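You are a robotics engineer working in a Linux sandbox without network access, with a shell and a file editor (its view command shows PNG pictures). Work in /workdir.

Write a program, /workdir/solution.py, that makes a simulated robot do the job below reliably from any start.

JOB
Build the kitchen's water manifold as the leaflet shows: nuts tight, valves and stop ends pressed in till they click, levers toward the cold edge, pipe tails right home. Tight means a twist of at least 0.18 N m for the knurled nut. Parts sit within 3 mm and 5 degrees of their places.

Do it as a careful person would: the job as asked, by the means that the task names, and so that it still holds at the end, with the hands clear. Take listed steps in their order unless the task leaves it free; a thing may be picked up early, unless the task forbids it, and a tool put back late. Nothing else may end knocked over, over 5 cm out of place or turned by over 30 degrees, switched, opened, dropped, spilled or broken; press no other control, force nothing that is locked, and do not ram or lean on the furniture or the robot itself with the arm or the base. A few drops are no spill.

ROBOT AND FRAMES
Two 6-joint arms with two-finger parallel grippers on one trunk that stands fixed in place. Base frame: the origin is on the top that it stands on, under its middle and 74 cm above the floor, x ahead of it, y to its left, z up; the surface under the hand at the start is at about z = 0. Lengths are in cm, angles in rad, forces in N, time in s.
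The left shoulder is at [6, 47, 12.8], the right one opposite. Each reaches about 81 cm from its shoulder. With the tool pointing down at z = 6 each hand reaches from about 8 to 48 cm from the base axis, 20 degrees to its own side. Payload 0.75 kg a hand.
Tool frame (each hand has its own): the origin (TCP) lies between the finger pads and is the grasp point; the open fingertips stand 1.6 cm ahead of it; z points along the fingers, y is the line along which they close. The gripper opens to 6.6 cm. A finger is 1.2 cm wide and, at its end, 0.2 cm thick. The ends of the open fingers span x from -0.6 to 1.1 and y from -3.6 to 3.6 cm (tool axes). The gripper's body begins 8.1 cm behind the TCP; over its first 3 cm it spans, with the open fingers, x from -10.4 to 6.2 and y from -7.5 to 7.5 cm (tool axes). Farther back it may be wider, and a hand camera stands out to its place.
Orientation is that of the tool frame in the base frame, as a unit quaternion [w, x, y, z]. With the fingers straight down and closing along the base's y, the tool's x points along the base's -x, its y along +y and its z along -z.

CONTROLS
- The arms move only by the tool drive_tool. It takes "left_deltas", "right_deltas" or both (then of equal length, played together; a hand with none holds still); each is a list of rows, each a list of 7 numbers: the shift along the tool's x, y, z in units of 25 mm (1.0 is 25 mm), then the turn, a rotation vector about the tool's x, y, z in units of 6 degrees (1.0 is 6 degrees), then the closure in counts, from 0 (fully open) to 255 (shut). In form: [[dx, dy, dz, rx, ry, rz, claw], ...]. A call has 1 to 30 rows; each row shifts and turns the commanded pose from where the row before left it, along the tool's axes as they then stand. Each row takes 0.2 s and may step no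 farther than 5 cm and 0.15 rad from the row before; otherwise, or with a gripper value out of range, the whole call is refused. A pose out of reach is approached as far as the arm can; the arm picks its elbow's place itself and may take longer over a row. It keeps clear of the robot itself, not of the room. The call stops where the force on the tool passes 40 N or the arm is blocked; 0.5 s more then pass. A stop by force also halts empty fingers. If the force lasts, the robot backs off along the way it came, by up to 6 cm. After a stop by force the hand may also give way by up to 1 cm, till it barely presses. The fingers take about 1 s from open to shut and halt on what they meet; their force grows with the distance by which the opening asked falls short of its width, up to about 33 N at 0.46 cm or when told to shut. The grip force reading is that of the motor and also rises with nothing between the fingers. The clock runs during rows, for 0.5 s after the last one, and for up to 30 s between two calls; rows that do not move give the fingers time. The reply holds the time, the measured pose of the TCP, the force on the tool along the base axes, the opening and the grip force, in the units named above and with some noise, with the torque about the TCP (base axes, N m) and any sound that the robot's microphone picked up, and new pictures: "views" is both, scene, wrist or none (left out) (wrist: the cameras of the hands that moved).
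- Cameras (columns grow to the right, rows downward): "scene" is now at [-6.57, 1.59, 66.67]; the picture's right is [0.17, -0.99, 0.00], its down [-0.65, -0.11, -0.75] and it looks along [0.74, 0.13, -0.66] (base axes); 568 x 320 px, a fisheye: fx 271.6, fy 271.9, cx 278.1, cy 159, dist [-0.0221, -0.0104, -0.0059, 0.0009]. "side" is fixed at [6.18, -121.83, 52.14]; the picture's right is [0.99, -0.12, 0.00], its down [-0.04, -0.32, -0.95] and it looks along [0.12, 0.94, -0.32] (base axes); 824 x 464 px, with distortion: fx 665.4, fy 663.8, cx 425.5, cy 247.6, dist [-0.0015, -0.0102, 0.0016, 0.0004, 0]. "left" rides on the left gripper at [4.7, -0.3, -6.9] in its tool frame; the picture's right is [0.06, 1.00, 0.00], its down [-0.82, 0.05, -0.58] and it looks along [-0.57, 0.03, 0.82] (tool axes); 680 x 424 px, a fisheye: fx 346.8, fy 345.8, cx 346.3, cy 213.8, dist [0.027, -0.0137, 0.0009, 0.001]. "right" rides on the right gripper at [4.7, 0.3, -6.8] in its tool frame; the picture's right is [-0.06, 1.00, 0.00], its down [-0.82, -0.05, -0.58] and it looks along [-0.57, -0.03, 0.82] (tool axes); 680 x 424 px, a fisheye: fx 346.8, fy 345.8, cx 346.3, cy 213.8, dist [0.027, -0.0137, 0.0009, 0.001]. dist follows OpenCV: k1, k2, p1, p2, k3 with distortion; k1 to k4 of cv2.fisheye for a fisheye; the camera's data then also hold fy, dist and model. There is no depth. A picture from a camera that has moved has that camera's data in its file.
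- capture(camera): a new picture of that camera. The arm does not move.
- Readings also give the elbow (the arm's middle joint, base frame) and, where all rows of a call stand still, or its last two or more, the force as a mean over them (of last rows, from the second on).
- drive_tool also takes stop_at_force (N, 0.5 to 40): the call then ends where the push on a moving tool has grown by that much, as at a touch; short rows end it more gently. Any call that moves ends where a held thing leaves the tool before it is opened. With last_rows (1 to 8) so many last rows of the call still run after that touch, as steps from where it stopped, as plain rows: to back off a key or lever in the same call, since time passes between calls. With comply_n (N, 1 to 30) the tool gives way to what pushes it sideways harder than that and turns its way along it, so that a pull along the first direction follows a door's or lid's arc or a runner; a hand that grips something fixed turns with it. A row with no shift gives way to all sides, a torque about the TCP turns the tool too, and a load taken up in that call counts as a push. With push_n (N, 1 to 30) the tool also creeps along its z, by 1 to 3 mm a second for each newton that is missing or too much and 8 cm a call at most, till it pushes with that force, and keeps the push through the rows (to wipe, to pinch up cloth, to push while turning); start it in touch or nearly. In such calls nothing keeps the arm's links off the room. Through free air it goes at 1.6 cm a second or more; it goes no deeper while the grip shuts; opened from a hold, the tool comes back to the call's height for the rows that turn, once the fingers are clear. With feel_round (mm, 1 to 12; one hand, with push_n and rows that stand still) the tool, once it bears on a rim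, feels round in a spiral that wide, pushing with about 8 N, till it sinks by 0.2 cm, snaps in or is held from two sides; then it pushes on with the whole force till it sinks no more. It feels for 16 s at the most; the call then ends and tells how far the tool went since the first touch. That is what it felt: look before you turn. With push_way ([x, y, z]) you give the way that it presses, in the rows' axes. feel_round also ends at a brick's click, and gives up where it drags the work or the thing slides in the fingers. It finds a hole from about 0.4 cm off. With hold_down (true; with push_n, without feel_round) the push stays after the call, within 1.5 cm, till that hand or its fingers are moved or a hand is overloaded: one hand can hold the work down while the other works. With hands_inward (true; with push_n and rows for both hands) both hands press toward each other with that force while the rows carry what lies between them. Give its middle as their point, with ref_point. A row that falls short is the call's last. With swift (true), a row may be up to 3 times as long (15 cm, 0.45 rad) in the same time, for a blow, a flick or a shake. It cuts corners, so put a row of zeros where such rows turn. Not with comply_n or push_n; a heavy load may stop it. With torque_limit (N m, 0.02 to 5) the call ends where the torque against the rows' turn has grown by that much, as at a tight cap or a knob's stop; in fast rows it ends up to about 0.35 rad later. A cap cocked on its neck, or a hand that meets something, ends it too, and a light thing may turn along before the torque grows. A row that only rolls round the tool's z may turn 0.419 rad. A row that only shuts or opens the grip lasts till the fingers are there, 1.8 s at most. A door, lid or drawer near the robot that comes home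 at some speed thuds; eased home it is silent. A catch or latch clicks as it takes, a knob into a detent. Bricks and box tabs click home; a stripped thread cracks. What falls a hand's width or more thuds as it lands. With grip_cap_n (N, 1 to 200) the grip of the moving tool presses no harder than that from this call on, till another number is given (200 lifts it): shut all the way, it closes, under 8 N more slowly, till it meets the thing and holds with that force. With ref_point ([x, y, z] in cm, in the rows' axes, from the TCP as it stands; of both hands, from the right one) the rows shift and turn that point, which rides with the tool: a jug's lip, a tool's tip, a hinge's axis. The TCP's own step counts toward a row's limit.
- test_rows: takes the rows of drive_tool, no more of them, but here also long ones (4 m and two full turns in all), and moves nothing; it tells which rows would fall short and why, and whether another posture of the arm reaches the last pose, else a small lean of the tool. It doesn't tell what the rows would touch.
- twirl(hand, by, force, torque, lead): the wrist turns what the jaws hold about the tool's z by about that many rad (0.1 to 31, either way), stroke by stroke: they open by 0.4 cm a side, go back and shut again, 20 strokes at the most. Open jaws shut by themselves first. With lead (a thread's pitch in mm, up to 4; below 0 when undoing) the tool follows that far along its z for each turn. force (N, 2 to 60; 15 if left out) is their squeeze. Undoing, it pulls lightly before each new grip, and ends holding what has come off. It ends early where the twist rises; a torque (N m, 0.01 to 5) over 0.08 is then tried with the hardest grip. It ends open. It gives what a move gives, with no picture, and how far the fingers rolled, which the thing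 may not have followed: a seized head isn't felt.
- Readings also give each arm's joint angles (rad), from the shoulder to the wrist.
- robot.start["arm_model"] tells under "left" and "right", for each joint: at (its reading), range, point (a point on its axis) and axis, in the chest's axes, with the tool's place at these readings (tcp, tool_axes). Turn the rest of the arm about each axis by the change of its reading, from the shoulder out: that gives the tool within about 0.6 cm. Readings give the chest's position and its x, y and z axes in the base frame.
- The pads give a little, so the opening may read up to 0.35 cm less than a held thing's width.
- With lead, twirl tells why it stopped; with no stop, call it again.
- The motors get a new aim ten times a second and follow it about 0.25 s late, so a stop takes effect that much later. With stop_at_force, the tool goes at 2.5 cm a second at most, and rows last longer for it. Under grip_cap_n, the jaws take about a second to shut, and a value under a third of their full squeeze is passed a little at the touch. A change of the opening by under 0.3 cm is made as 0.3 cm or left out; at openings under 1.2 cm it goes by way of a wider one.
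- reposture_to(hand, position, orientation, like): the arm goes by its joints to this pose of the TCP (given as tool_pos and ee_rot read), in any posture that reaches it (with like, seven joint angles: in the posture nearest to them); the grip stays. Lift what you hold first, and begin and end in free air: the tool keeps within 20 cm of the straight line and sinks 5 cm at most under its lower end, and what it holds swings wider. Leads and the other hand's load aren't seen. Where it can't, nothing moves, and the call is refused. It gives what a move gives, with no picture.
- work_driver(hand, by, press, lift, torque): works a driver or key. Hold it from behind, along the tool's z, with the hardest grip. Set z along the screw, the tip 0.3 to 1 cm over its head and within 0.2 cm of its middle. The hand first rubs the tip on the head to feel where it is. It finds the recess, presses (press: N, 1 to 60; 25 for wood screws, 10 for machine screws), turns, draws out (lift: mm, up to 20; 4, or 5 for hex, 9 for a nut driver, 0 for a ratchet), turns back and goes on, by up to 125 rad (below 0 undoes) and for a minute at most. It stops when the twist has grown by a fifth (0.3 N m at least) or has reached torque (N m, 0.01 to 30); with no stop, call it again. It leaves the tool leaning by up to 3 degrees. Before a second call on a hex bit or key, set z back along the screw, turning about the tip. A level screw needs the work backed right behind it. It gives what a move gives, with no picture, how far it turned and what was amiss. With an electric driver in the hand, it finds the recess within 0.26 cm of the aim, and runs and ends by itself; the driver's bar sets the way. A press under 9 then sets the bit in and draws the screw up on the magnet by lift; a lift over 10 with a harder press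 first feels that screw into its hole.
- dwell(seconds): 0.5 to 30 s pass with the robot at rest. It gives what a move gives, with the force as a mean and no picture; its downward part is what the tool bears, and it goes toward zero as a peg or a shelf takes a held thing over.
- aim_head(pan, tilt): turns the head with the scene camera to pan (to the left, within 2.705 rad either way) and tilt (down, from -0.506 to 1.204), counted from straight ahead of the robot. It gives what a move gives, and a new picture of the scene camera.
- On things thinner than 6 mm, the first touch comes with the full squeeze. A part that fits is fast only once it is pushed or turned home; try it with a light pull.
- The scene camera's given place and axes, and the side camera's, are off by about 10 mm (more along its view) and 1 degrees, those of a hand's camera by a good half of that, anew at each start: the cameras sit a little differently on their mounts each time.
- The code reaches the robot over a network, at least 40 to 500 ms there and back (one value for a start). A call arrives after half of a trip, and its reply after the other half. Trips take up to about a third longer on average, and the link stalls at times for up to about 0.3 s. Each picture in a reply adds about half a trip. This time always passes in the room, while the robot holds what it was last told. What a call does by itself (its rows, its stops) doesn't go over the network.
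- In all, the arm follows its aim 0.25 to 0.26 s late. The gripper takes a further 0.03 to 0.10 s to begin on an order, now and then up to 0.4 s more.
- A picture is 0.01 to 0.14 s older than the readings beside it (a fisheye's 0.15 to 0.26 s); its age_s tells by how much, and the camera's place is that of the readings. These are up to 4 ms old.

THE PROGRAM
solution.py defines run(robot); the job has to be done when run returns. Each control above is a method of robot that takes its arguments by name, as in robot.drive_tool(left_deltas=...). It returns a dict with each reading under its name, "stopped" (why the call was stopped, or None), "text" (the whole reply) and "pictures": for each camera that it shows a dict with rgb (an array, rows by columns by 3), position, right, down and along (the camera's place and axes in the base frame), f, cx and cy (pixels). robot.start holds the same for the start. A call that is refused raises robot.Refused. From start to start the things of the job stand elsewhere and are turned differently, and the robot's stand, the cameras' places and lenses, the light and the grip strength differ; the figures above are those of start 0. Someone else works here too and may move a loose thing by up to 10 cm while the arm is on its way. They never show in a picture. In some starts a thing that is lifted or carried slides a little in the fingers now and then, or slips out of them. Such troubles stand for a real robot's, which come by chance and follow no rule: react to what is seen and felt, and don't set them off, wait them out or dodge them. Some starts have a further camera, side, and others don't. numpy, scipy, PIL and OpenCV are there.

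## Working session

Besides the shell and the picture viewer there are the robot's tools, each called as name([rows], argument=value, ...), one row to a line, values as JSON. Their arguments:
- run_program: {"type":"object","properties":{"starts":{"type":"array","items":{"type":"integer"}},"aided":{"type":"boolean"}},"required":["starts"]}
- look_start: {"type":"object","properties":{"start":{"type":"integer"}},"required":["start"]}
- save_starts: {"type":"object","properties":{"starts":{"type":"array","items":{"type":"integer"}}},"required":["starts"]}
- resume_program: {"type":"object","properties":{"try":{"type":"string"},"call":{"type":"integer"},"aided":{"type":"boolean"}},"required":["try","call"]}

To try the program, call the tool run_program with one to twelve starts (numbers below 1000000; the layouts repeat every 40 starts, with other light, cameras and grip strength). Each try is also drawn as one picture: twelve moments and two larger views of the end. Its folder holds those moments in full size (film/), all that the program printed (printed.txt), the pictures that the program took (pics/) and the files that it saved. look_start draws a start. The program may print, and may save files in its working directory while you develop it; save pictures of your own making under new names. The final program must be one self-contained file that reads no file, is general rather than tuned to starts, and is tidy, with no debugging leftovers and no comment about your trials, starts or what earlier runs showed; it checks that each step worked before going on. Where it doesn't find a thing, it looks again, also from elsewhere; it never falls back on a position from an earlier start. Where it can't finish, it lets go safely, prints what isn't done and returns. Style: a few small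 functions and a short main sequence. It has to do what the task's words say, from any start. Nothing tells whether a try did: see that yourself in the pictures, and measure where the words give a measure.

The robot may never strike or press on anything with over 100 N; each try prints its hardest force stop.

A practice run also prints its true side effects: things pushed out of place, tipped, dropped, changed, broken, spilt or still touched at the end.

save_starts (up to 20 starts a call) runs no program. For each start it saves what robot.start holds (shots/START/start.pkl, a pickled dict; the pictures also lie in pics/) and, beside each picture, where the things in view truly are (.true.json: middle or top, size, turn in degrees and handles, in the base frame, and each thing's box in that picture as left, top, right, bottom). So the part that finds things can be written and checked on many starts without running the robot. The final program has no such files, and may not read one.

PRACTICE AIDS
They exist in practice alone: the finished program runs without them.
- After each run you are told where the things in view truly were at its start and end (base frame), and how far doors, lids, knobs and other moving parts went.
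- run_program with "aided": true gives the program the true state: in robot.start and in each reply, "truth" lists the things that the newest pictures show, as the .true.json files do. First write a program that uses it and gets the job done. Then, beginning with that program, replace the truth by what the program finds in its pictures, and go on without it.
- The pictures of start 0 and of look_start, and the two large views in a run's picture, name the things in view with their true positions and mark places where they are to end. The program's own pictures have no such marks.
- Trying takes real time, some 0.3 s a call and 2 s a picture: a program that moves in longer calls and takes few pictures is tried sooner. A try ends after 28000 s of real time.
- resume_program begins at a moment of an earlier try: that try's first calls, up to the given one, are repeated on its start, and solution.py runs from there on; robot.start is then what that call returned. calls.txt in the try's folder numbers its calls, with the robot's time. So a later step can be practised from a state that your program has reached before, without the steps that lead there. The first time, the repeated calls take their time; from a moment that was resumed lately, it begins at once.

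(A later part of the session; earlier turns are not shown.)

```bash
cd /workdir; wc -l src/*.py; cat src/e_arm.py
```

```text
   74 src/a_geom.py
  119 src/b_shapes.py
   85 src/c_parts.py
  205 src/d_sight.py
  198 src/e_arm.py
   88 src/f_calib.py
   82 src/g_kinds.py
  203 src/h_bench.py
  102 src/i_plan.py
  270 src/j_moves.py
  220 src/k_job.py
    2 src/z_main.py
 1648 total
# ---------------------------------------------------------------- arms

UPPER, FORE, HAND, CRANK = np.hypot(5.95, 30), 30.0, 19.975, np.arctan2(5.95, 30)
JOINT_LOW = np.array([-2.9, -1.2, 0.45, -2.2, 0.3, -2.98])
JOINT_HIGH = np.array([2.9, 1.18, 2.8, 2.2, 2.14, 2.98])
DRAG = np.array([0.17, 0.96, 0.47, 0.14, 0.19, 0.26]) * DEG
HOOK = np.array([0.9, 1.0, 1.2, 1.1, 1.1, 1.1]) * DEG
STIFFNESS = np.array([100, 290, 370, 50, 60, 12]) * 100.0
SHOULDER = np.array([0, 1, 0, 0, 0, 0])
ROW_UNITS = np.array([6 * DEG] * 3 + [2.5] * 3)
OVERREACH, MOST_TRIM = 0.07, 2 * DEG
FULL_OPENING, CAMERA = 6.6, np.array([4.7, 0, -6.8])


def lower_limits(load):
    """The joints' lower limits. With a manifold the elbow has to stay well bent, or its friction reads as a blow."""
    return JOINT_LOW + (0, 0, 0.4 * bool(load and "manifold" in load.name), 0, 0, 0)


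class Arm:
    """One arm. Its readings are corrected by joint offsets and a camera mount that calibrate() finds,
    and its commands lead each joint by the friction that it drags and the load that bends it."""

    def __init__(self, robot, side):
        self.robot, self.side, self.sign = robot, side, 1 if side == "left" else -1
        self.shoulder, self.home = np.array([6.0, 47.0 * self.sign, 12.8]), hand_pose((34, 52 * self.sign, 27), 0)
        self.offsets, self.mount = np.zeros(6), np.eye(4)
        self.claw, self.held, self.hold, self.width, self.clicked = 0, None, None, 0.0, False
        self.take(robot.start)
        self.restart()

    def take(self, reply):
        w, x, y, z = reply[self.side + "_ee_rot"]
        self.reading = shift(*reply[self.side + "_tool_pos"]) @ turn(*Rotation.from_quat([x, y, z, w]).as_rotvec())
        self.joints = np.delete(reply[self.side + "_joint angles"], 2)
        self.opening, self.reply = reply[self.side + "_opening"], reply
        self.twist = -self.reading[:3, 2] @ reply[self.side + "_wrist_torque"]
        self.force = np.array(reply[self.side + "_force"])
        self.clicked |= any(line.startswith("heard") and "snap" in line for line in reply["text"].splitlines())
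        if self.held:
            self.held.pose = self.pose @ inv(self.hold)

    def restart(self):
        self.command, self.aim, self.known = self.reading, self.joints, False
        self.lead, self.trim, self.press = np.zeros(6), np.zeros(6), 0.0

    def align(self):
        """Tells the robot the command afresh, as it drifts over many rows and is lost at a stop."""
        if not self.known:
            self.command, self.known = self.reading, True
        x, y, z, w = Rotation.from_matrix(self.command[:3, :3]).as_quat()
        with suppress(self.robot.Refused):
            self.take(self.robot.reposture_to(hand=self.side, position=self.command[:3, 3].tolist(),
                                              orientation=[w, x, y, z], like=np.insert(self.joints, 2, 0).tolist()))

    def forward(self, q):
        s = -self.sign
        return (shift(*self.shoulder) @ turn(z=s * q[0]) @ turn(y=q[1]) @ shift(5.95, 0, 30) @ turn(y=q[2])
                @ shift(z=FORE) @ turn(z=s * q[3]) @ turn(y=q[4]) @ turn(z=s * q[5]) @ shift(z=HAND))

    def pose_at(self, q):
        return self.forward(q + self.offsets)

    def joints_for(self, poses):
        x, y, z = np.moveaxis(poses[..., :3, 3] - HAND * poses[..., :3, 2] - self.shoulder, -1, 0)
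        swing, s = np.arctan2(y, x), -self.sign
        bend = np.arccos(np.clip((x * x + y * y + z * z - UPPER ** 2 - FORE ** 2) / (2 * UPPER * FORE), -1, 1))
        rise = np.arctan2(np.hypot(x, y), z) - np.arctan2(FORE * np.sin(bend), UPPER + FORE * np.cos(bend))
        east, north, up = np.moveaxis(poses[..., :3, :3], (-2, -1), (0, 1))
        out, across = east * np.cos(swing) + north * np.sin(swing), north * np.cos(swing) - east * np.sin(swing)
        cos, sin = np.cos(rise + bend), np.sin(rise + bend)
        under, along = out * cos - up * sin, out * sin + up * cos
        return np.stack([s * swing, rise - CRANK, bend + CRANK, s * np.arctan2(across[2], under[2]),
                         np.arccos(np.clip(along[2], -1, 1)), s * np.arctan2(along[1], -along[0])], -1) - self.offsets

    def room(self, poses, load=None):
        """How far (rad) the joints stay inside their working range at these poses; below 0 is out of reach."""
        q = self.joints_for(poses)
        return np.minimum(q - lower_limits(load), JOINT_HIGH - q).min(-1)

    def within_reach(self, pose, slack=0.0):
        """The pose, drawn toward the shoulder if the arm is too short for it."""
        inward = unit((self.shoulder - pose[:3, 3]) * (1, 1, 0))
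        least = lower_limits(self.held)[2] - slack
        while self.joints_for(pose)[2] < least and inward @ (self.shoulder - pose[:3, 3]) > 20:
            pose = shift(*inward / 4) @ pose
        return pose

    def sag(self, q):
        """How far the arm's weight, less the force with which it is to press down, bends each joint."""
        def energy(q):
            tool = self.pose_at(q)
            return 480 * np.cos(q[1] + CRANK) + (10.6 - self.press) * tool[2, 3] - 8.1 * HAND * tool[2, 2]
        return (energy(q) - np.array([energy(q + nudge) for nudge in 1e-4 * np.eye(6)])) / 1e-4 / STIFFNESS

    def correction(self, q):
        return self.pose_at(q) @ inv(self.forward(q))

    @property
    def pose(self):
        return self.correction(self.joints) @ self.reading

    def at_home(self):
        return norm(self.pose[:3, 3] - self.home[:3, 3]) < 5

    def path(self, goals, pace=3.0):
        """Joint angles, a row each, along straight lines through the goals where the joints allow it."""
        rows = [self.aim]
        for goal in goals:
            a, b, start = rows[-1], self.joints_for(goal), self.pose_at(rows[-1])
            count = int(np.ceil(max(norm(goal[:3, 3] - start[:3, 3]) / pace, abs(b - a).sum() / 0.25,
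                                    norm(gap(start, goal)[:3]) / 0.1, abs(b - a)[5] / 0.1, 1)))
            shares = np.linspace(0, 1, count + 1)[1:, None]
            swung = a + shares * (b - a)
            straight = np.array([self.pose_at(q) for q in swung])
            straight[:, :3, 3] = start[:3, 3] + shares * (goal[:3, 3] - start[:3, 3])
            rows += list(self.joints_for(straight) if self.room(straight).min() > -0.05 else swung)
        return rows[1:]

    def drive(self, rows, views="none", **options):
        """Plays the rows; returns why the arm stopped short, or None."""
        self.take(self.robot.drive_tool(**{self.side + "_deltas": [[*map(float, row), self.claw] for row in rows]},
                                        views=views, **options))
        if self.reply["stopped"]:
            note("  STOP", self.reply["stopped"], self.pose[:3, 3])
            self.restart()
        if self.held and self.opening < self.width - 0.6:
            name, self.held = self.held.name, None
            raise Mishap(f"the {name} slipped out of the fingers")
        return self.reply["stopped"]

    def follow(self, path, rest=0, views="none", **options):
        """Goes along the joint angles. Returns whether the torque limit, if one is given, ended the move."""
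        if not self.known:
            self.align()
        rows = []
        for q in [*path, *[path[-1]] * rest]:
            self.lead, self.aim = np.clip(self.lead + (q - self.aim) / (0.15 * DEG), -1, 1), q
            first, six = self.command, gap(self.command, self.forward(q + DRAG * self.lead + self.trim - self.sag(q)))
            count = int(np.ceil(max(norm(six[:3]) / 0.145, norm(six[3:]) / 4.8, 1)))
            for share in np.linspace(0, 1, count + 1)[1:]:
                rows.append(np.roll(gap(self.command, first @ step(share * six)) / ROW_UNITS, 3))
                self.command = first @ step(share * six)
        for first in range(0, len(rows), 30):
            if stop := self.drive(rows[first:first + 30], views if first + 30 >= len(rows) else "none", **options):
                if "torque grew" not in stop:
                    raise Mishap(f"the {self.side} arm {stop}")
                return True
        return False

    def move(self, *goals, pace=3.0, **options):
        self.follow(self.path([self.within_reach(goal, OVERREACH) for goal in goals], pace), **options)

    def settle(self, goal, way, tolerance, point=(0, 0, 0)):
        """Brings a point of the tool exactly to its place, with each joint ready to go on along the way."""
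        if self.room(goal, self.held) < -OVERREACH:
            raise Mishap(f"the {self.side} arm does not reach its place")
        q = self.joints_for(goal)
        away = q - self.joints_for(shift(*way) @ goal)
        self.follow(self.path([goal], 1.2))
        for _ in range(4):
            miss = apply(self.pose, point) - apply(goal, point)
            note("  settle", miss, (q - self.joints) / DEG, self.trim / DEG)
            if norm(np.cross(miss, way)) < tolerance and norm(miss) < 0.3:
                break
            hook = HOOK * np.where(abs(away) > 0.2 * DEG, np.sign(away), np.where(self.lead > 0, -1, 1))
            self.trim = np.clip(self.trim + (q - self.joints) * (self.lead * hook < -0.5 * HOOK), -MOST_TRIM, MOST_TRIM)
            self.follow(self.path([self.pose_at(q + hook)], 1.5) + [q + share * hook for share in np.linspace(1, 0, 8)])
        if norm(apply(self.pose, point) - apply(goal, point)) > 0.8:
            raise Mishap(f"the {self.side} arm does not get to its place")

    def wound(self, q):
        """How far the hand is rolled in the sense that tightens."""
        return -self.sign * q[5]

    def wind(self, angle, about=(0, 0, 0), **options):
        """Rolls the hand to this angle, keeping a point of the tool where it is."""
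        end, centre = np.r_[self.aim[:5], -self.sign * angle], apply(self.pose_at(self.aim), about)
        poses = map(self.pose_at, np.linspace(self.aim, end, 2 + int(norm(end - self.aim) / 0.13))[1:])
        return self.follow([self.joints_for(shift(*centre - apply(pose, about)) @ pose) for pose in poses], **options)

    def nudge(self, angle):
        """Turns the command a little about the hand's axis."""
        self.command = self.command @ turn(z=angle)
        self.drive([(0, 0, 0, 0, 0, angle / ROW_UNITS[0])])

    def bear(self, force):
        """Presses straight down with this force, and no other, from where the hand stands.
        Only the shoulder is led past its friction, so the other joints hold still."""
        self.aim = np.where(SHOULDER, self.joints, self.aim) if self.press and force else self.joints
        self.lead, self.press = np.sign(force) * SHOULDER, force
        self.follow([self.aim], rest=1)

    def grip(self, opening, views="none"):
        self.claw = int(round(255 * np.clip(1 - opening / FULL_OPENING, 0, 1)))
        self.drive(np.zeros((2, 6)), views)
```

```bash
cd /workdir; cat src/g_kinds.py src/i_plan.py
```

```text
# ---------------------------------------------------------------- kinds of parts

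HOLD = np.dtype([("pose", float, (4, 4)), ("width", float), ("price", float)])
SPARE, PAD = 1.0, (0.3, 0, 0.9)
ROUND, ENDS = turns(15), turns(180)
FROM_ABOVE = np.array([0, 8, -8, 16, -16, 24, -24, 32, -32, 42, -42]) * DEG
FROM_ASIDE = np.array([90, -90, 75, -75, 105, -105]) * DEG
FROM_BELOW = [np.pi]
PEG_FEET = {"red valve": 1.2, "blue valve": 1.2, "stop end": 1.2, "pipe": 0.8}


def lying(radius, length, roll=0):
    return shift(z=radius) @ turn(y=np.pi / 2) @ turn(z=roll) @ shift(z=-length / 2)


def overturned(height):
    return shift(z=height) @ turn(x=np.pi)


def pinches(point, width, azimuths, leans, pad=PAD, price=0):
    """Holds that bring a place on the pads to a point of the part: the tool's pose in the part's frame, the width
    and a price. Leaning back costs extra, as the part then hides its seat from the camera."""
    return [(hand_pose(point, azimuth, lean) @ inv(shift(*pad)), width, price + 0.6 * (-1 < lean < -0.2))
            for azimuth in azimuths for lean in leans]


class Kind:
    """A part's shape and number, the turns that leave it the same, the ways to hold it, and the ways it may rest:
    each of these is a pose with marks and yaws for search()."""

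    def __init__(self, name, solids, count, symmetry, pinches, rests):
        self.name, self.solids, self.count, self.pinches, self.rests = name, solids, count, pinches, rests
        self.symmetry = np.array([turn(z=angle) for angle in symmetry])
        self.points = skin(solids, 0.8)

    @cached_property
    def holds(self):
        shape = Thing(self.name, self.solids, np.eye(4))
        return np.array([(pose, width, price) for pose, width, price in self.pinches
                         if all(shape.distance(apply(pose, hand_points(width + spare))).min() > 0.08
                                for spare in (0.4, SPARE))], HOLD)


def manifold_kind(name, colour):
    return Kind(name, manifold(colour), 1, [0],
                [hold for x in (0, -1.5, 1.5, -3, 3) for hold in pinches((x, 0, 1), 2.6, ENDS, FROM_ABOVE, price=abs(x) / 3)],
                [(shift(z=0.6), [(colour, 4.7), (colour, 2.3), ("brass", 2)], turns(3))])


def valve_kind(colour):
    over_lever = [end + angle * DEG for end in ENDS for angle in (-24, -12, 0, 12, 24)]
    return Kind(colour + " valve", valve(colour), 3, [0],
                pinches((0, 0, 4.4), 2.6, ROUND, FROM_ABOVE)
                + [hold for z in (2.8, 5.5) for hold in pinches((0, 0, z), 2.6, ROUND, FROM_ASIDE)]
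                + pinches((0, -0.5, 3), 3.6, over_lever, FROM_ASIDE, (0.3, 0, 0.6))
                + pinches((0, 0, 0.3), 1.5, ROUND, [*FROM_ASIDE[:2], *FROM_BELOW]),
                [(shift(z=1.2), [(colour, 7.1), ("white", 5.8)], turns(15))]
                + [(lying(1.3, 6, roll * DEG), [(colour, 1.3), ("white", 0.7)], turns(10)) for roll in (20, 160)])


KINDS = {kind.name: kind for kind in (
    manifold_kind("hot manifold", "red"), manifold_kind("cold manifold", "blue"), valve_kind("red"), valve_kind("blue"),
    Kind("clamp", clamp(), 2, ENDS,
         [hold for x in (0, -1.5, 1.5) for hold in pinches((x, 0, 1.15), 2.0, ENDS, FROM_ABOVE, price=abs(x) / 4)]
         + [hold for x in (-4, 4) for hold in pinches((x, 0, 1.15), 2.0, ENDS, FROM_ABOVE, (0.3, 0, 1.25), 1.2)]
         + [hold for x in (-3, 3) for hold in pinches((x, 0, 1.15), 2.0, ENDS, FROM_BELOW, (0.4, 0, 1.4))],
         [(shift(z=0.4), [("white", 1.79)], turns(5, 180)), (overturned(1.8), [("white", 0.89)], turns(5, 180))]),
    Kind("nut", nut(), 2, ROUND,
         pinches((0, 0, 1.05), 2.4, ROUND, [0, *FROM_ASIDE[:2], *FROM_BELOW], (0.2, 0, 0.95)),
         [(shift(z=0.4), [("black", 1.5)], [0]), (overturned(2), [("black", 1)], [0])]),
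    Kind("stop end", stop_end(), 2, ROUND,
         pinches((0, 0, 2.35), 2.4, ROUND, [*FROM_ABOVE, *FROM_ASIDE[:2]])
         + pinches((0, 0, 0.4), 1.5, ROUND, [*FROM_ASIDE[:2], *FROM_BELOW]),
         [(shift(z=1.2), [("black", 4.1)], [0]), (lying(1.2, 4), [("black", 1.2)], turns(20)),
          (overturned(3), [("black", 1.4)], [0])]),
    Kind("pipe", pipe(), 6, ROUND,
         [hold for z in (4.3, 5.2) for hold in pinches((0, 0, z), 1.5, ROUND, FROM_ABOVE[FROM_ABOVE > -0.2], price=z / 3 - 1.4)]
         + pinches((0, 0, 2.5), 1.5, ROUND, FROM_ASIDE, (0.3, 0, 1.05)),
         [(shift(z=0.8), [("copper", 7.7), ("copper", 5), ("copper", 3)], [0]),
          (lying(0.75, 7), [("copper", 0.75)], turns(10, 180))]))}


# ---------------------------------------------------------------- planning

REGRIP, DETOUR = 2.0, 9.0
HUBS = np.array([shift(x, 0, 22) @ turn(*spin) for x in (22, 32) for spin in Rotation.random(150, 1).as_rotvec()])


def other(bench, arm):
    return bench.arms[arm is bench.arms[0]]


class Route:
    """Prices the ways of a part to one of its targets: straight, by way of a stand on which it is gripped anew,
    and by way of the other hand."""

    def __init__(self, bench, part, targets):
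        self.bench, self.part, self.kind, self.targets = bench, part, KINDS[part.name], targets
        self.relief = Relief(bench.obstacles(part))
        self.stands = bench.stands(self.kind, self.relief)

    def effort(self, arm, poses, holds, in_air=False):
        """How awkward it is for the hand to have the part at each pose with each hold; infinite where it cannot."""
        tools = poses[:, None] @ holds["pose"]
        lean = np.arccos(np.clip(-tools[..., 2, 2], -1, 1))
        if in_air:
            room = np.minimum(arm.room(tools, self.part), arm.room(tools @ shift(z=-8), self.part))
            able, costs = (room > 0.1) & (arm.sign * tools[..., 1, 2] < -0.3), 0.2 * lean
        else:
            room = np.minimum(arm.room(tools, self.part), arm.room(shift(z=2.5) @ tools, self.part))
            able, costs = (room > 0) & (lean < 0.8), lean + 3 * lean ** 2
        costs += np.interp(room, (0, 0.15, 0.35), (1.6, 0.4, 0)) + 0.02 * abs(arm.joints_for(tools)[..., 5]) + holds["price"]
        costs += 0.5 * max(0, self.bench.failures - 1) * np.random.random(costs.shape)
        for width in set(holds["width"]):
            some = able & (holds["width"] == width)
            costs[some] += self.relief.crowding(tools[some], hand_points(width + SPARE))
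        return np.where(able, costs, np.inf)

    @cached_property
    def stand_costs(self):
        costs = np.full(len(self.stands), np.inf)
        for arm in self.bench.arms:
            onward = self.effort(arm, self.targets, self.kind.holds).min(0)
            able = np.isfinite(onward)
            costs = np.minimum(costs, (self.effort(arm, self.stands, self.kind.holds[able]) + onward[able]).min(1, initial=np.inf))
        return costs + REGRIP

    def set_down(self, arm, holds, by_stand):
        """For each hold the least cost to the end, and the place where the hand then sets the part down."""
        places, costs = self.targets, self.effort(arm, self.targets, holds)
        if by_stand:
            useful = np.argsort(self.stand_costs)[:150]
            places = np.concatenate([places, self.stands[useful]])
            costs = np.vstack([costs, self.effort(arm, self.stands[useful], holds) + self.stand_costs[useful, None]])
        return costs.min(0), places[costs.argmin(0)]

    @cache
    def takings(self, taker):
        onward = self.set_down(taker, self.kind.holds, True)[0]
        holds = self.kind.holds[np.isfinite(onward)]
        return holds, self.effort(taker, HUBS, holds, True) + onward[np.isfinite(onward)]

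    def pass_on(self, arm, hold):
        """The least cost to the end by way of the other hand, with the hub where they meet and that hand's hold."""
        holds, costs = self.takings(other(self.bench, arm))
        costs = costs + self.effort(arm, HUBS, hold[None], True) + REGRIP
        giver = Thing("hand", fingers(hold["width"] + SPARE) + HAND_BODY, hold["pose"])
        for k in np.flatnonzero(np.isfinite(costs).any(0)):
            free = giver.distance(apply(holds[k]["pose"], hand_points(holds[k]["width"] + SPARE))).min()
            costs[:, k] += np.inf if free < 0.15 else max(0, 1 - free)
        if not np.isfinite(costs).any():
            return np.inf, None, None
        hub, k = np.unravel_index(costs.argmin(), costs.shape)
        return costs[hub, k], HUBS[hub], holds[k]

    def cheapest(self, offers):
        """Of the offers, each an arm with holds and their costs so far, the best: its cost, arm and hold,
        where to bring the part, and the other hand's hold if that is to take it there."""
        best = (np.inf,)
        for regrips in 0, 1:
            for arm, holds, costs in offers:
                if len(holds) and best[0] > regrips * REGRIP + costs.min():
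                    onward, places = self.set_down(arm, holds, regrips > 0)
                    k = (costs + onward).argmin()
                    best = min(best, (costs[k] + onward[k], arm, holds[k], places[k], None), key=lambda plan: plan[0])
        for arm, holds, costs in offers:
            for k in np.argsort(costs)[:12]:
                if best[0] > 2 * REGRIP + costs[k]:
                    onward, hub, taken = self.pass_on(arm, holds[k])
                    best = min(best, (costs[k] + onward, arm, holds[k], hub, taken), key=lambda plan: plan[0])
        return best

    def plan(self):
        """The best plan for the part as it rests or is held. Where it has no other, it names no place:
        the part is then to be laid down somewhere else first."""
        offers = [(arm, np.array([(arm.hold, arm.width, 0)], HOLD), np.zeros(1))
                  for arm in self.bench.arms if arm.held is self.part]
        for arm in [] if offers else self.bench.arms:
            costs = self.effort(arm, self.part.pose[None], self.kind.holds)[0]
            offers.append((arm, self.kind.holds[np.isfinite(costs)], costs[np.isfinite(costs)]))
        detours = [(DETOUR + costs.min(), arm, holds[costs.argmin()], None, None) for arm, holds, costs in offers if len(holds)]
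        return min(self.cheapest(offers), *detours, (np.inf,), key=lambda plan: plan[0])
```

```bash
cd /workdir; cat src/j_moves.py
```

```text
# ---------------------------------------------------------------- moves

SLIPS = [shift(x, 0, z) @ turn(y=angle * DEG) for x, z in ((0, 0), (0.7, 0), (-0.7, 0), (0, 0.7), (0, -0.7))
         for angle in range(-48, 49, 12)]
TRIES = [(0, 0), (0, 0), (0.14, 0), (-0.14, 0), (0, 0.14), (0, -0.14)]


def bulk(arm):
    """Points of the hand and of what it holds, in the tool's frame."""
    points = hand_points(round(arm.opening * 2) / 2)
    return np.vstack([points, apply(inv(arm.hold), KINDS[arm.held.name].points)]) if arm.held else points


def travel(bench, arm, goal, **options):
    """Goes to the goal, or as little above it as need be, by a short way that keeps clear of everything."""
    def lifted(pose, height, hub=None):
        x, y, z = pose[:3, 3]
        return arm.within_reach(shift(*np.subtract(hub or (x, y), (x, y)), max(0, height - z)) @ pose)

    def price(path):
        poses = np.array([arm.pose_at(q) for q in path])
        headroom = relief.headroom(points @ poses[:, :3, :3].swapaxes(1, 2) + poses[:, None, :3, 3], 1.8).min(1)
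        return len(path) + 10 * np.maximum(0, 1.5 - headroom).sum() + 500 * max(0, -0.05 - arm.room(poses).min())

    relief, points, start = Relief(bench.obstacles(arm.held)), bulk(arm), arm.pose_at(arm.aim)
    goal = arm.within_reach(goal)
    goal = lifted(goal, goal[2, 3] + min(6, 0.7 - relief.headroom(apply(goal, points), 0.6).min()))
    arm.align()
    arm.trim = np.zeros(6)
    paths = [arm.path([lifted(start, height), *(lifted(end, height, hub) for end in (start, goal) if hub),
                       lifted(goal, height), goal])
             for hub in (None, (30, 18 * arm.sign)) for height in (0, 12, 15, 18, 21, 24, 28)]
    note("  travel", arm.side, goal[:3, 3], np.argmin([price(p) for p in paths]), min(map(price, paths)))
    arm.follow(min(paths, key=price), **options)


def look(bench, arm, goal):
    travel(bench, arm, goal, rest=2, views="wrist")
    return View(arm)


def check_hold(bench, arm, view):
    """Learns from the view how the held part sits in the fingers, in which it may have slid or swung.
    Returns whether it has done so."""
    pad, part = arm.pose @ shift(*PAD), arm.held
    seen = best_fit(part, view, bench.things(part), (0.01, 0.04, 0.02, 0.3, 0.05, 0.3), pad, SLIPS, 0.33 if part.name == "nut" else 0.55)
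    slip = gap(pad, seen.pose @ inv(part.pose) @ pad)
    note("  held", seen.support, seen.seen, slip / U)
    part.pose = seen.pose @ lever_turn(seen, view, bench.things(part))
    arm.hold = inv(part.pose) @ arm.pose
    return norm(slip[:3]) > 5 * DEG or norm(slip[3:]) > 0.6


def from_cold_edge(bench, valve):
    """A view of a seated valve in which its lever shows against its body."""
    ahead = heading(bench.plate.pose[:, 1])
    ways = np.array(list(product((0, -0.35, 0.35), (0, -0.25, 0.25), (0, 0.25, 0.5))))
    goals = np.array([facing(middle(valve), ahead + swing, 0.15 - back, 17, roll, 0.34 + back) for swing, roll, back in ways])
    prices = abs(ways).sum(1) + Relief(bench.obstacles()).crowding(goals, hand_points(FULL_OPENING))
    prices = np.array([prices + 10 * np.maximum(0, 0.15 - arm.room(goals)) + 0.3 * arm.at_home() for arm in bench.arms])
    side, way = np.unravel_index(prices.argmin(), prices.shape)
    note("  cold edge", side, ways[way], prices.min())
    take_turn(bench, bench.arms[side])
    travel(bench, bench.arms[side], goals[way])
    bench.arms[side].grip(FULL_OPENING, views="wrist")
    return View(bench.arms[side])


def survey(bench):
    """Looks over the whole bench, after repeated mishaps from other places than before."""
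    views = []
    for arm in bench.arms:
        arm.grip(FULL_OPENING)
        for lookout in LOOKOUTS[arm.side]:
            spots = lookout + np.random.uniform(-1, 1, (20, 3)) * (7, 7, 50) * (bench.failures > 1)
            goals = [arm.within_reach(facing(np.array([x, y, 0]), azimuth * DEG, 0.1, 34)) for x, y, azimuth in spots]
            views.append(look(bench, arm, max(goals, key=lambda goal: min(arm.room(goal), 0.15))))
        travel(bench, arm, arm.home)
    bench.recognise(views)


def way_up(tool):
    """The steepest way along the pads."""
    return unit(UP - tool[2, 1] * tool[:3, 1])


def aloof(tool):
    """A pose that is clear of a part between the fingers, and has it in view."""
    return shift(*2.5 * way_up(tool)) @ tool @ shift(z=-6.5)


def grasp(arm, part, hold, way):
    """Comes to the part against the way and grips it."""
    tool, width = part.pose @ hold["pose"], hold["width"]
    arm.grip(width + SPARE)
    arm.settle(shift(*2.5 * way) @ tool, way, 0.12)
    arm.move(tool, pace=0.5)
    short = way @ (arm.pose - tool)[:3, 3]
    if short > 0.12:
        arm.move(shift(*-short * way) @ tool)
    miss = gap(tool, arm.pose)
    arm.grip(0)
    note("  gripped", arm.opening, miss / U, gap(tool, arm.pose) / U)
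    if abs(arm.opening + 0.1 - width) > 0.4:
        arm.grip(max(width, arm.opening) + SPARE)
        raise Mishap(f"the fingers missed the {part.name}")
    arm.held, arm.hold, arm.width = part, hold["pose"] @ step(miss * (0, 1, 0, 1, 0, 1)), width


def release(arm, way):
    arm.bear(0)
    arm.held = None
    arm.grip(arm.width + SPARE)
    arm.move(shift(*way) @ arm.pose_at(arm.aim), pace=1.0)


def take_turn(bench, arm):
    """Sends the other arm home."""
    idle = other(bench, arm)
    if not idle.at_home():
        travel(bench, idle, idle.home)


def pick(bench, arm, part, hold):
    """Grips the part and lifts it, unless it is one that is screwed or pushed in and has entered its seat."""
    take_turn(bench, arm)
    arm.grip(hold["width"] + 2.5)
    view, frame = look(bench, arm, aloof(part.pose @ hold["pose"])), shift(*middle(part))
    shifts = [shift(*x * part.pose[:3, 0]) for x in np.arange(-part.high[0], part.high[0] + 0.1, 1.2)]
    seat = bench.seat_of(part)
    seen = best_fit(part, view, bench.things(part), (0.03, 0.03, 0.01 if seat else 0.2, 0.6, 0.6, 0.12), frame, shifts, 0.85)
    note("  spot", part.name, seen.support, seen.seen, gap(frame, seen.pose @ inv(part.pose) @ frame) / U)
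    if seen.support < 0.42 or norm(middle(seen) - middle(part)) > 1.5:
        raise Mishap(f"the {part.name} is not where it was")
    part.pose = seen.pose if seat else seen.pose @ lever_turn(seen, view, bench.things(part))
    grasp(arm, part, hold, way_up(part.pose @ hold["pose"]))
    if not seat or seat.step < NUTS:
        arm.move(shift(z=2.5) @ part.pose @ arm.hold, pace=0.6)


def hand_over(bench, giver, hub, hold):
    part, taker = giver.held, other(bench, giver)
    take_turn(bench, giver)
    if check_hold(bench, giver, look(bench, giver, hub @ giver.hold)):
        return
    taker.grip(hold["width"] + 2.5)
    travel(bench, taker, part.pose @ hold["pose"] @ shift(z=-12))
    taker.move(part.pose @ hold["pose"] @ shift(z=-6), rest=2, views="wrist")
    view, others = View(taker), [Thing("fingers", fingers(giver.opening), giver.pose)]
    seen = fit(part, [view], others, [0.03] * 3 + [0.5] * 3, 1.0)
    note("  offered", seen.support, seen.seen, gap(part.pose, seen.pose) / U)
    part.pose = seen.pose @ lever_turn(seen, view, others)
    grasp(taker, part, hold, -(part.pose @ hold["pose"])[:3, 2])
    release(giver, -9 * giver.pose[:3, 2])
    travel(bench, giver, giver.home)


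def sink(arm, goal, force):
    """Lets the hand down toward the goal till it sticks and bears this force, or is pushed aside. It goes by steps
    and, once it meets resistance, by pressing. Returns its height above the goal."""
    start, height, stride = arm.pose, arm.pose[2, 3] - goal[2, 3], 0.55
    while height > -0.8 and norm((arm.pose - start)[:2, 3]) < 0.45 and arm.press <= force + 10:
        if arm.press:
            arm.bear(arm.press)
        else:
            arm.move(shift(z=height - stride) @ goal, pace=0.2)
        before, height = height, arm.pose[2, 3] - goal[2, 3]
        stuck = before - height < 0.1
        note("  lower", float(arm.press), gap(goal @ inv(arm.hold), arm.held.pose) / U if arm.held else gap(goal, arm.pose) / U, arm.force, "snap" * arm.clicked)
        if stuck and arm.force[2] > force:
            break
        if arm.press:
            arm.press += 4 * stuck
        elif arm.force[2] > (7 if stuck else 12) or stride > 1.2:
            arm.aim, arm.press = arm.joints, 8
        else:
            stride += 0.25 * stuck
    return height


def shove(arm, goal, most):
    """Presses straight down, harder step by step up to this force, till there is a click."""
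    for force in range(16, most + 1, 3):
        if arm.clicked or norm(arm.force) > 34 or arm.pose[2, 3] < goal[2, 3] - 0.7:
            break
        arm.bear(force)
        note("  poke", float(arm.press), (arm.pose - goal)[:3, 3], arm.force, arm.clicked, "held" * bool(arm.held))


def withstands_pull(arm):
    """Tells whether the held part stays down under a light pull."""
    arm.bear(0)
    limit = arm.pose[2, 3] + 0.4
    for _ in range(2):
        if arm.pose[2, 3] < limit:
            arm.bear(-8)
            note("  pull", arm.pose[2, 3] - limit + 0.4, arm.force)
    stays = arm.pose[2, 3] < limit
    arm.bear(0)
    return stays


def take_aim(bench, arm, place, site):
    """Checks the hold and the site in the newest picture; returns where the place truly is."""
    view = View(arm)
    if check_hold(bench, arm, view):
        raise Mishap(f"the {arm.held.name} has slid in the fingers")
    return bench.centred(bench.locate(site, view) @ place, site, view) if site else place


def enter(bench, arm, place, site, force, short):
    """Brings the held part down to its place in the site, the things that are to take it, till it is at most
    this much short of it. It aims anew whenever it lands on a rim. Returns the true place."""
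    entry = max(0, -Relief(bench.obstacles(arm.held)).headroom(apply(place, KINDS[arm.held.name].points), 0.45).min())
    look(bench, arm, shift(z=entry + 1) @ place @ arm.hold @ shift(-1.5, 0, -3.5))
    place = take_aim(bench, arm, place, site)
    arm.move(shift(z=entry + 2.7) @ place @ arm.hold, pace=1.5)
    for offset in TRIES:
        arm.move(shift(z=entry + 0.8) @ place @ arm.hold, pace=0.6, rest=1, views="wrist")
        place = take_aim(bench, arm, place, site)
        goal = shift(*offset) @ place @ arm.hold
        arm.settle(shift(z=entry + 0.7) @ goal, UP, 0.08, inv(arm.hold)[:3, 3])
        if -0.8 < sink(arm, goal, force) < short:
            return shift(*offset) @ place
        arm.bear(0)
        arm.move(shift(z=max(1.5, goal[2, 3] + entry + 0.8 - arm.pose[2, 3])) @ arm.pose, pace=0.6)
    raise Mishap(f"the {arm.held.name} does not go in")


def set_aside(bench, arm, place):
    part = arm.held
    place = enter(bench, arm, place, [bench.rack] if part.name in PEG_FEET else [], 7, 0.7)
    release(arm, 2.5 * way_up(arm.pose))
    part.pose = place
    arm.move(arm.pose_at(arm.aim) @ shift(z=-5))


def lay_down(bench, arm):
    """Lets go of the held part just above a bare spot of the bench."""
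    tool = hand_pose((0, 0, 0), 0)
    tool[2, 3] = 0.3 - apply(tool, bulk(arm))[:, 2].min()
    goals = bench.bare_spots(apply(tool, bulk(arm)), Relief(bench.obstacles(arm.held))) @ tool
    if len(goals):
        goal = goals[arm.room(goals).argmax()]
        travel(bench, arm, shift(z=3) @ goal)
        arm.move(goal, pace=0.5)
    release(arm, 6 * UP)


def carry(bench, part, targets):
    """Gets the part into a hand that can bring it to one of the targets; returns that arm and target."""
    for _ in range(6):
        cost, *plan = Route(bench, part, targets).plan()
        if cost == np.inf:
            break
        arm, hold, place, taken = plan
        note("plan", part.name, cost, arm.side, "lean", place is None or np.arccos(-(place @ hold["pose"])[2, 2]) / DEG, place is None or place[:3, 3], taken is not None)
        if arm.held is not part:
            pick(bench, arm, part, hold)
        if place is None:
            lay_down(bench, arm)
        elif taken is not None:
            hand_over(bench, arm, place, taken)
        elif norm(place[:3, 3] - targets[0, :3, 3]) > 0.1:
            set_aside(bench, arm, place)
        else:
            return arm, place
    raise Mishap(f"the {part.name} is out of reach")
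```

```bash
cd /workdir; cat src/k_job.py src/z_main.py
```

```text
# ---------------------------------------------------------------- the job

PATIENCE, NUT_POST = 9, 2.3


def clicked(bench):
    return any(arm.clicked for arm in bench.arms)


def targets(bench, seat, part):
    """The poses in which the part fits the seat. A nut may start with a slight lean."""
    pose, leans = bench.seat_pose(seat), [np.eye(4)]
    for arm in bench.arms if seat.name == "nut" else []:
        axis = np.cross(unit((inv(pose) @ shift(*arm.shoulder))[:3, 3] * (1, 1, 0)), -UP)
        leans += [turn(*axis * angle * DEG) for angle in (2, 4, 6)]
    poses = np.concatenate([pose @ lean @ KINDS[seat.name].symmetry for lean in leans])
    return poses[[np.argmin([norm(gap(pose, part.pose)) for pose in poses])]] if bench.seat_of(part) else poses


def choose(bench):
    """The next seat and its part: one that has entered its seat, one that is in hand, or the easiest to bring."""
    parts, costs = [arm.held for arm in bench.arms if arm.held] or bench.loose, {}
    for part in filter(bench.seat_of, parts):
        return bench.seat_of(part), part
    for seat in bench.due_seats():
        if min(costs.values(), default=np.inf) > 2 * REGRIP:
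            costs |= {(seat, part): Route(bench, part, targets(bench, seat, part)).plan()[0]
                      for part in parts if part.name == seat.name}
    if min(costs.values(), default=np.inf) == np.inf:
        raise Mishap(f"no {bench.due_seats()[0].name} is to be had")
    return min(costs, key=costs.get)


def free_rolls(bench, arm, tool):
    """The ends of the longest roll that the hand can make about its axis without coming near anything."""
    relief, now = Relief(bench.obstacles(arm.held)), arm.wound(arm.joints_for(tool))
    rolls = np.linspace(-2.8, 2.8, 57)
    free = [relief.headroom(apply(tool @ turn(z=roll - now), skin(HAND_BODY, 1.5)), 0.9).min() > 0 for roll in rolls]
    first, last = max(np.flatnonzero(np.diff(np.r_[0, free, 0])).reshape(-1, 2), key=np.ptp, default=(0, 0))
    if last - first < 5:
        raise Mishap("there is no room to turn the nut")
    return rolls[first], rolls[last - 1]


def proves_tight(arm):
    """Turns on by tiny steps, and tells whether the twist stays well above what is asked."""
    twists = [0, 0]
    while len(twists) < 18 and min(twists[-2:]) < 0.34:
        arm.nudge(0.025)
        twists.append(arm.twist)
    note("  twists", np.array(twists), arm.opening)
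    return np.minimum(twists[1:], twists[:-1]).max() > 0.26


def start_nut(bench, arm, seat, place, first, last):
    """Sets the held nut on its stud and turns it about its own axis till it has caught. Returns its true place."""
    for _ in range(3):
        place = place @ turn(z=arm.wound(arm.joints_for(place @ arm.hold)) - first)
        place = enter(bench, arm, place, bench.assembly(), seat.force, seat.short)
        arm.move(shift(z=-0.3) @ arm.pose)
        arm.wind(last, inv(arm.hold)[:3, 3], torque_limit=0.15)
        if withstands_pull(arm):
            return place
        arm.move(shift(z=2) @ arm.pose, pace=1.0)
    raise Mishap("the nut does not catch the thread")


def screw_on(bench, arm, seat, place):
    """Turns the held nut down, stroke by stroke, till it is tight right from the start of a stroke."""
    def post():
        tool = place @ hand_pose((0, 0, NUT_POST), 0)
        return tool @ turn(z=arm.wound(arm.joints) - arm.wound(arm.joints_for(tool))) @ shift(-0.1)

    first, last = free_rolls(bench, arm, place @ arm.hold)
    if not (bench.seat_of(arm.held) and withstands_pull(arm)):
        place = start_nut(bench, arm, seat, place, first, last)
    for _ in range(int(80 / (last - first)) + 3):
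        arm.bear(0)
        arm.grip(arm.width + SPARE)
        if norm((arm.pose - post())[:3, 3]) > 0.2:
            arm.settle(post(), UP, 0.12)
            arm.bear(0)
        arm.wind(first)
        note("  back", gap(post(), arm.pose) / U)
        arm.grip(0)
        arm.move(shift(z=-0.25) @ arm.pose)
        stopped = arm.wind(last, torque_limit=0.12) or arm.twist > 0.17
        note("  stroke", gap(post(), arm.pose) / U, arm.twist, arm.opening, stopped, arm.wound(arm.joints) - first)
        if stopped and arm.wound(arm.joints) < first + (last - first) / 3 and proves_tight(arm):
            return
    raise Mishap("the nut does not get tight")


def bed(bench, arm, seat, place):
    """Lowers a manifold into its cradles clear of their high end wall, and then slides it up to that wall."""
    goal = enter(bench, arm, place @ shift(-0.3), bench.assembly(), seat.force, seat.short) @ shift(0.5) @ arm.hold
    arm.bear(0)
    arm.move(shift(z=arm.pose[2, 3] - goal[2, 3]) @ goal, pace=0.2)
    sink(arm, goal, seat.force)


def put_in(bench, arm, seat, place):
    """Lets the held part down into its seat, or sets it right if it has entered that already."""
    if bench.seat_of(arm.held):
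        sink(arm, place @ arm.hold, seat.force)
    else:
        place = enter(bench, arm, place, bench.assembly(), seat.force, seat.short)
    if seat.step >= PUSH_FITS:
        shove(arm, place @ arm.hold, 31)


def press_home(bench, arm, seat, part):
    """Presses on the part's rim with both fingertips."""
    tool, top = arm.pose_at(arm.aim), apply(part.pose, (0, 0, part.high[2]))
    tip, proud = np.array([0.4 - np.clip(6 * tool[2, 0], -0.45, 0.45), 0, 1.6]), part.pose[2, 3] - seat.z
    goal = shift(*top - proud * UP - apply(tool, tip)) @ tool
    arm.grip(1.2 if seat.name == "pipe" else 1.7)
    arm.settle(shift(z=proud + 0.8) @ goal, UP, 0.1, tip)
    sink(arm, goal, 8)
    with suppress(Mishap):
        shove(arm, goal, 34)
    arm.bear(0)
    arm.move(shift(z=proud + 0.8) @ goal, pace=0.6)
    arm.grip(part.high[0] * 2 + SPARE)
    part.pose = bench.seat_pose(seat)


def inspect(bench, seat, part, view):
    """Finds how the part sits in its seat; returns how far it is off its place."""
    bench.locate([*bench.assembly(), part], view)
    seen = best_fit(part, view, bench.things(part), (0.02, 0.02, 0.03, 0.5, 0.5, 0.3), part.pose)
    if seen.support < 0.35 or not bench.seat_of(seen):
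        raise Mishap(f"the {part.name} is not in its seat")
    part.pose = seen.pose @ lever_turn(seen, view, bench.things(part))
    miss = gap(bench.seat_pose(seat), part.pose)
    note("RESULT", *seat[1:4], seen.support, seen.seen, miss / U)
    return miss


def is_home(bench, arm, seat, part):
    """Draws the hand back from the part that it has let go, and tells whether that is right down in its seat."""
    place = bench.seat_pose(seat)
    part.pose = shift(z=np.clip(part.pose[2, 3] - place[2, 3], 0, 1)) @ place
    arm.move(arm.pose_at(arm.aim) @ shift(z=-6.5), rest=2, views="wrist")
    miss = inspect(bench, seat, part, View(arm))
    return miss[5] < seat.high if seat.high else clicked(bench)


def is_square(bench, seat, part):
    if "valve" in part.name:
        inspect(bench, seat, part, from_cold_edge(bench, part))
    return abs(gap(bench.seat_pose(seat), part.pose)[2]) < 3 * DEG or len(KINDS[part.name].symmetry) > 2


def seat_part(bench, seat, part):
    arm, place = carry(bench, part, targets(bench, seat, part))
    {1: bed, NUTS: screw_on}.get(seat.step, put_in)(bench, arm, seat, place)
    release(arm, 2.5 * way_up(arm.pose))
    for presses in range(3):
        if is_home(bench, arm, seat, part):
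            return
        if seat.step < PUSH_FITS or presses == 2:
            raise Mishap(f"the {part.name} is not home")
        press_home(bench, arm, seat, part)


def install(bench):
    seat, part = choose(bench)
    for _ in range(3):
        seat_part(bench, seat, part)
        if is_square(bench, seat, part):
            return bench.accept(seat, part)
    raise Mishap(f"the {part.name} is not square")


def clear_hands(bench, keep):
    """Draws the hands back from the work. A part that is not in a seat is kept in hand, or else laid down."""
    for arm in sorted(bench.arms, key=lambda arm: bool(arm.held)):
        if arm.held and not bench.seat_of(arm.held):
            arm.bear(0)
            arm.move(shift(z=3) @ arm.pose, pace=1.0)
            if keep:
                continue
            lay_down(bench, arm)
        elif not arm.at_home():
            arm.width = max(arm.opening, arm.width * bool(arm.held))
            release(arm, -9 * arm.pose[:3, 2])
        travel(bench, arm, arm.home)


def work(bench):
    """Gets ready, as far as that is needed at first or after a mishap, and fits the next part."""
    if bench.failures:
        clear_hands(bench, keep=bench.failures % 4)
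    if not bench.plate:
        bench.plate = calibrate(bench.arms)
        calibrated(bench)
    if not bench.rack or bench.failures and not any(arm.held for arm in bench.arms):
        survey(bench)
        checkpoint(bench)
    install(bench)


def build(bench):
    refused = bench.arms[0].robot.Refused
    while len(bench.fitted) < len(SEATS) and bench.failures < PATIENCE:
        try:
            work(bench)
            bench.failures = 0
        except (Mishap, refused) as mishap:
            print("Trying again:", str(mishap)[:60])
            note("MISHAP", mishap)
            bench.failures += 1
        checkpoint(bench)
    with suppress(Mishap, refused):
        clear_hands(bench, keep=False)
    left = [seat.name for seat in SEATS if seat not in bench.fitted]
    print("Not fitted: " + ", ".join(left) if left else "The manifold is built.")


def run(robot):
    build(Bench([Arm(robot, "left"), Arm(robot, "right")]))
```

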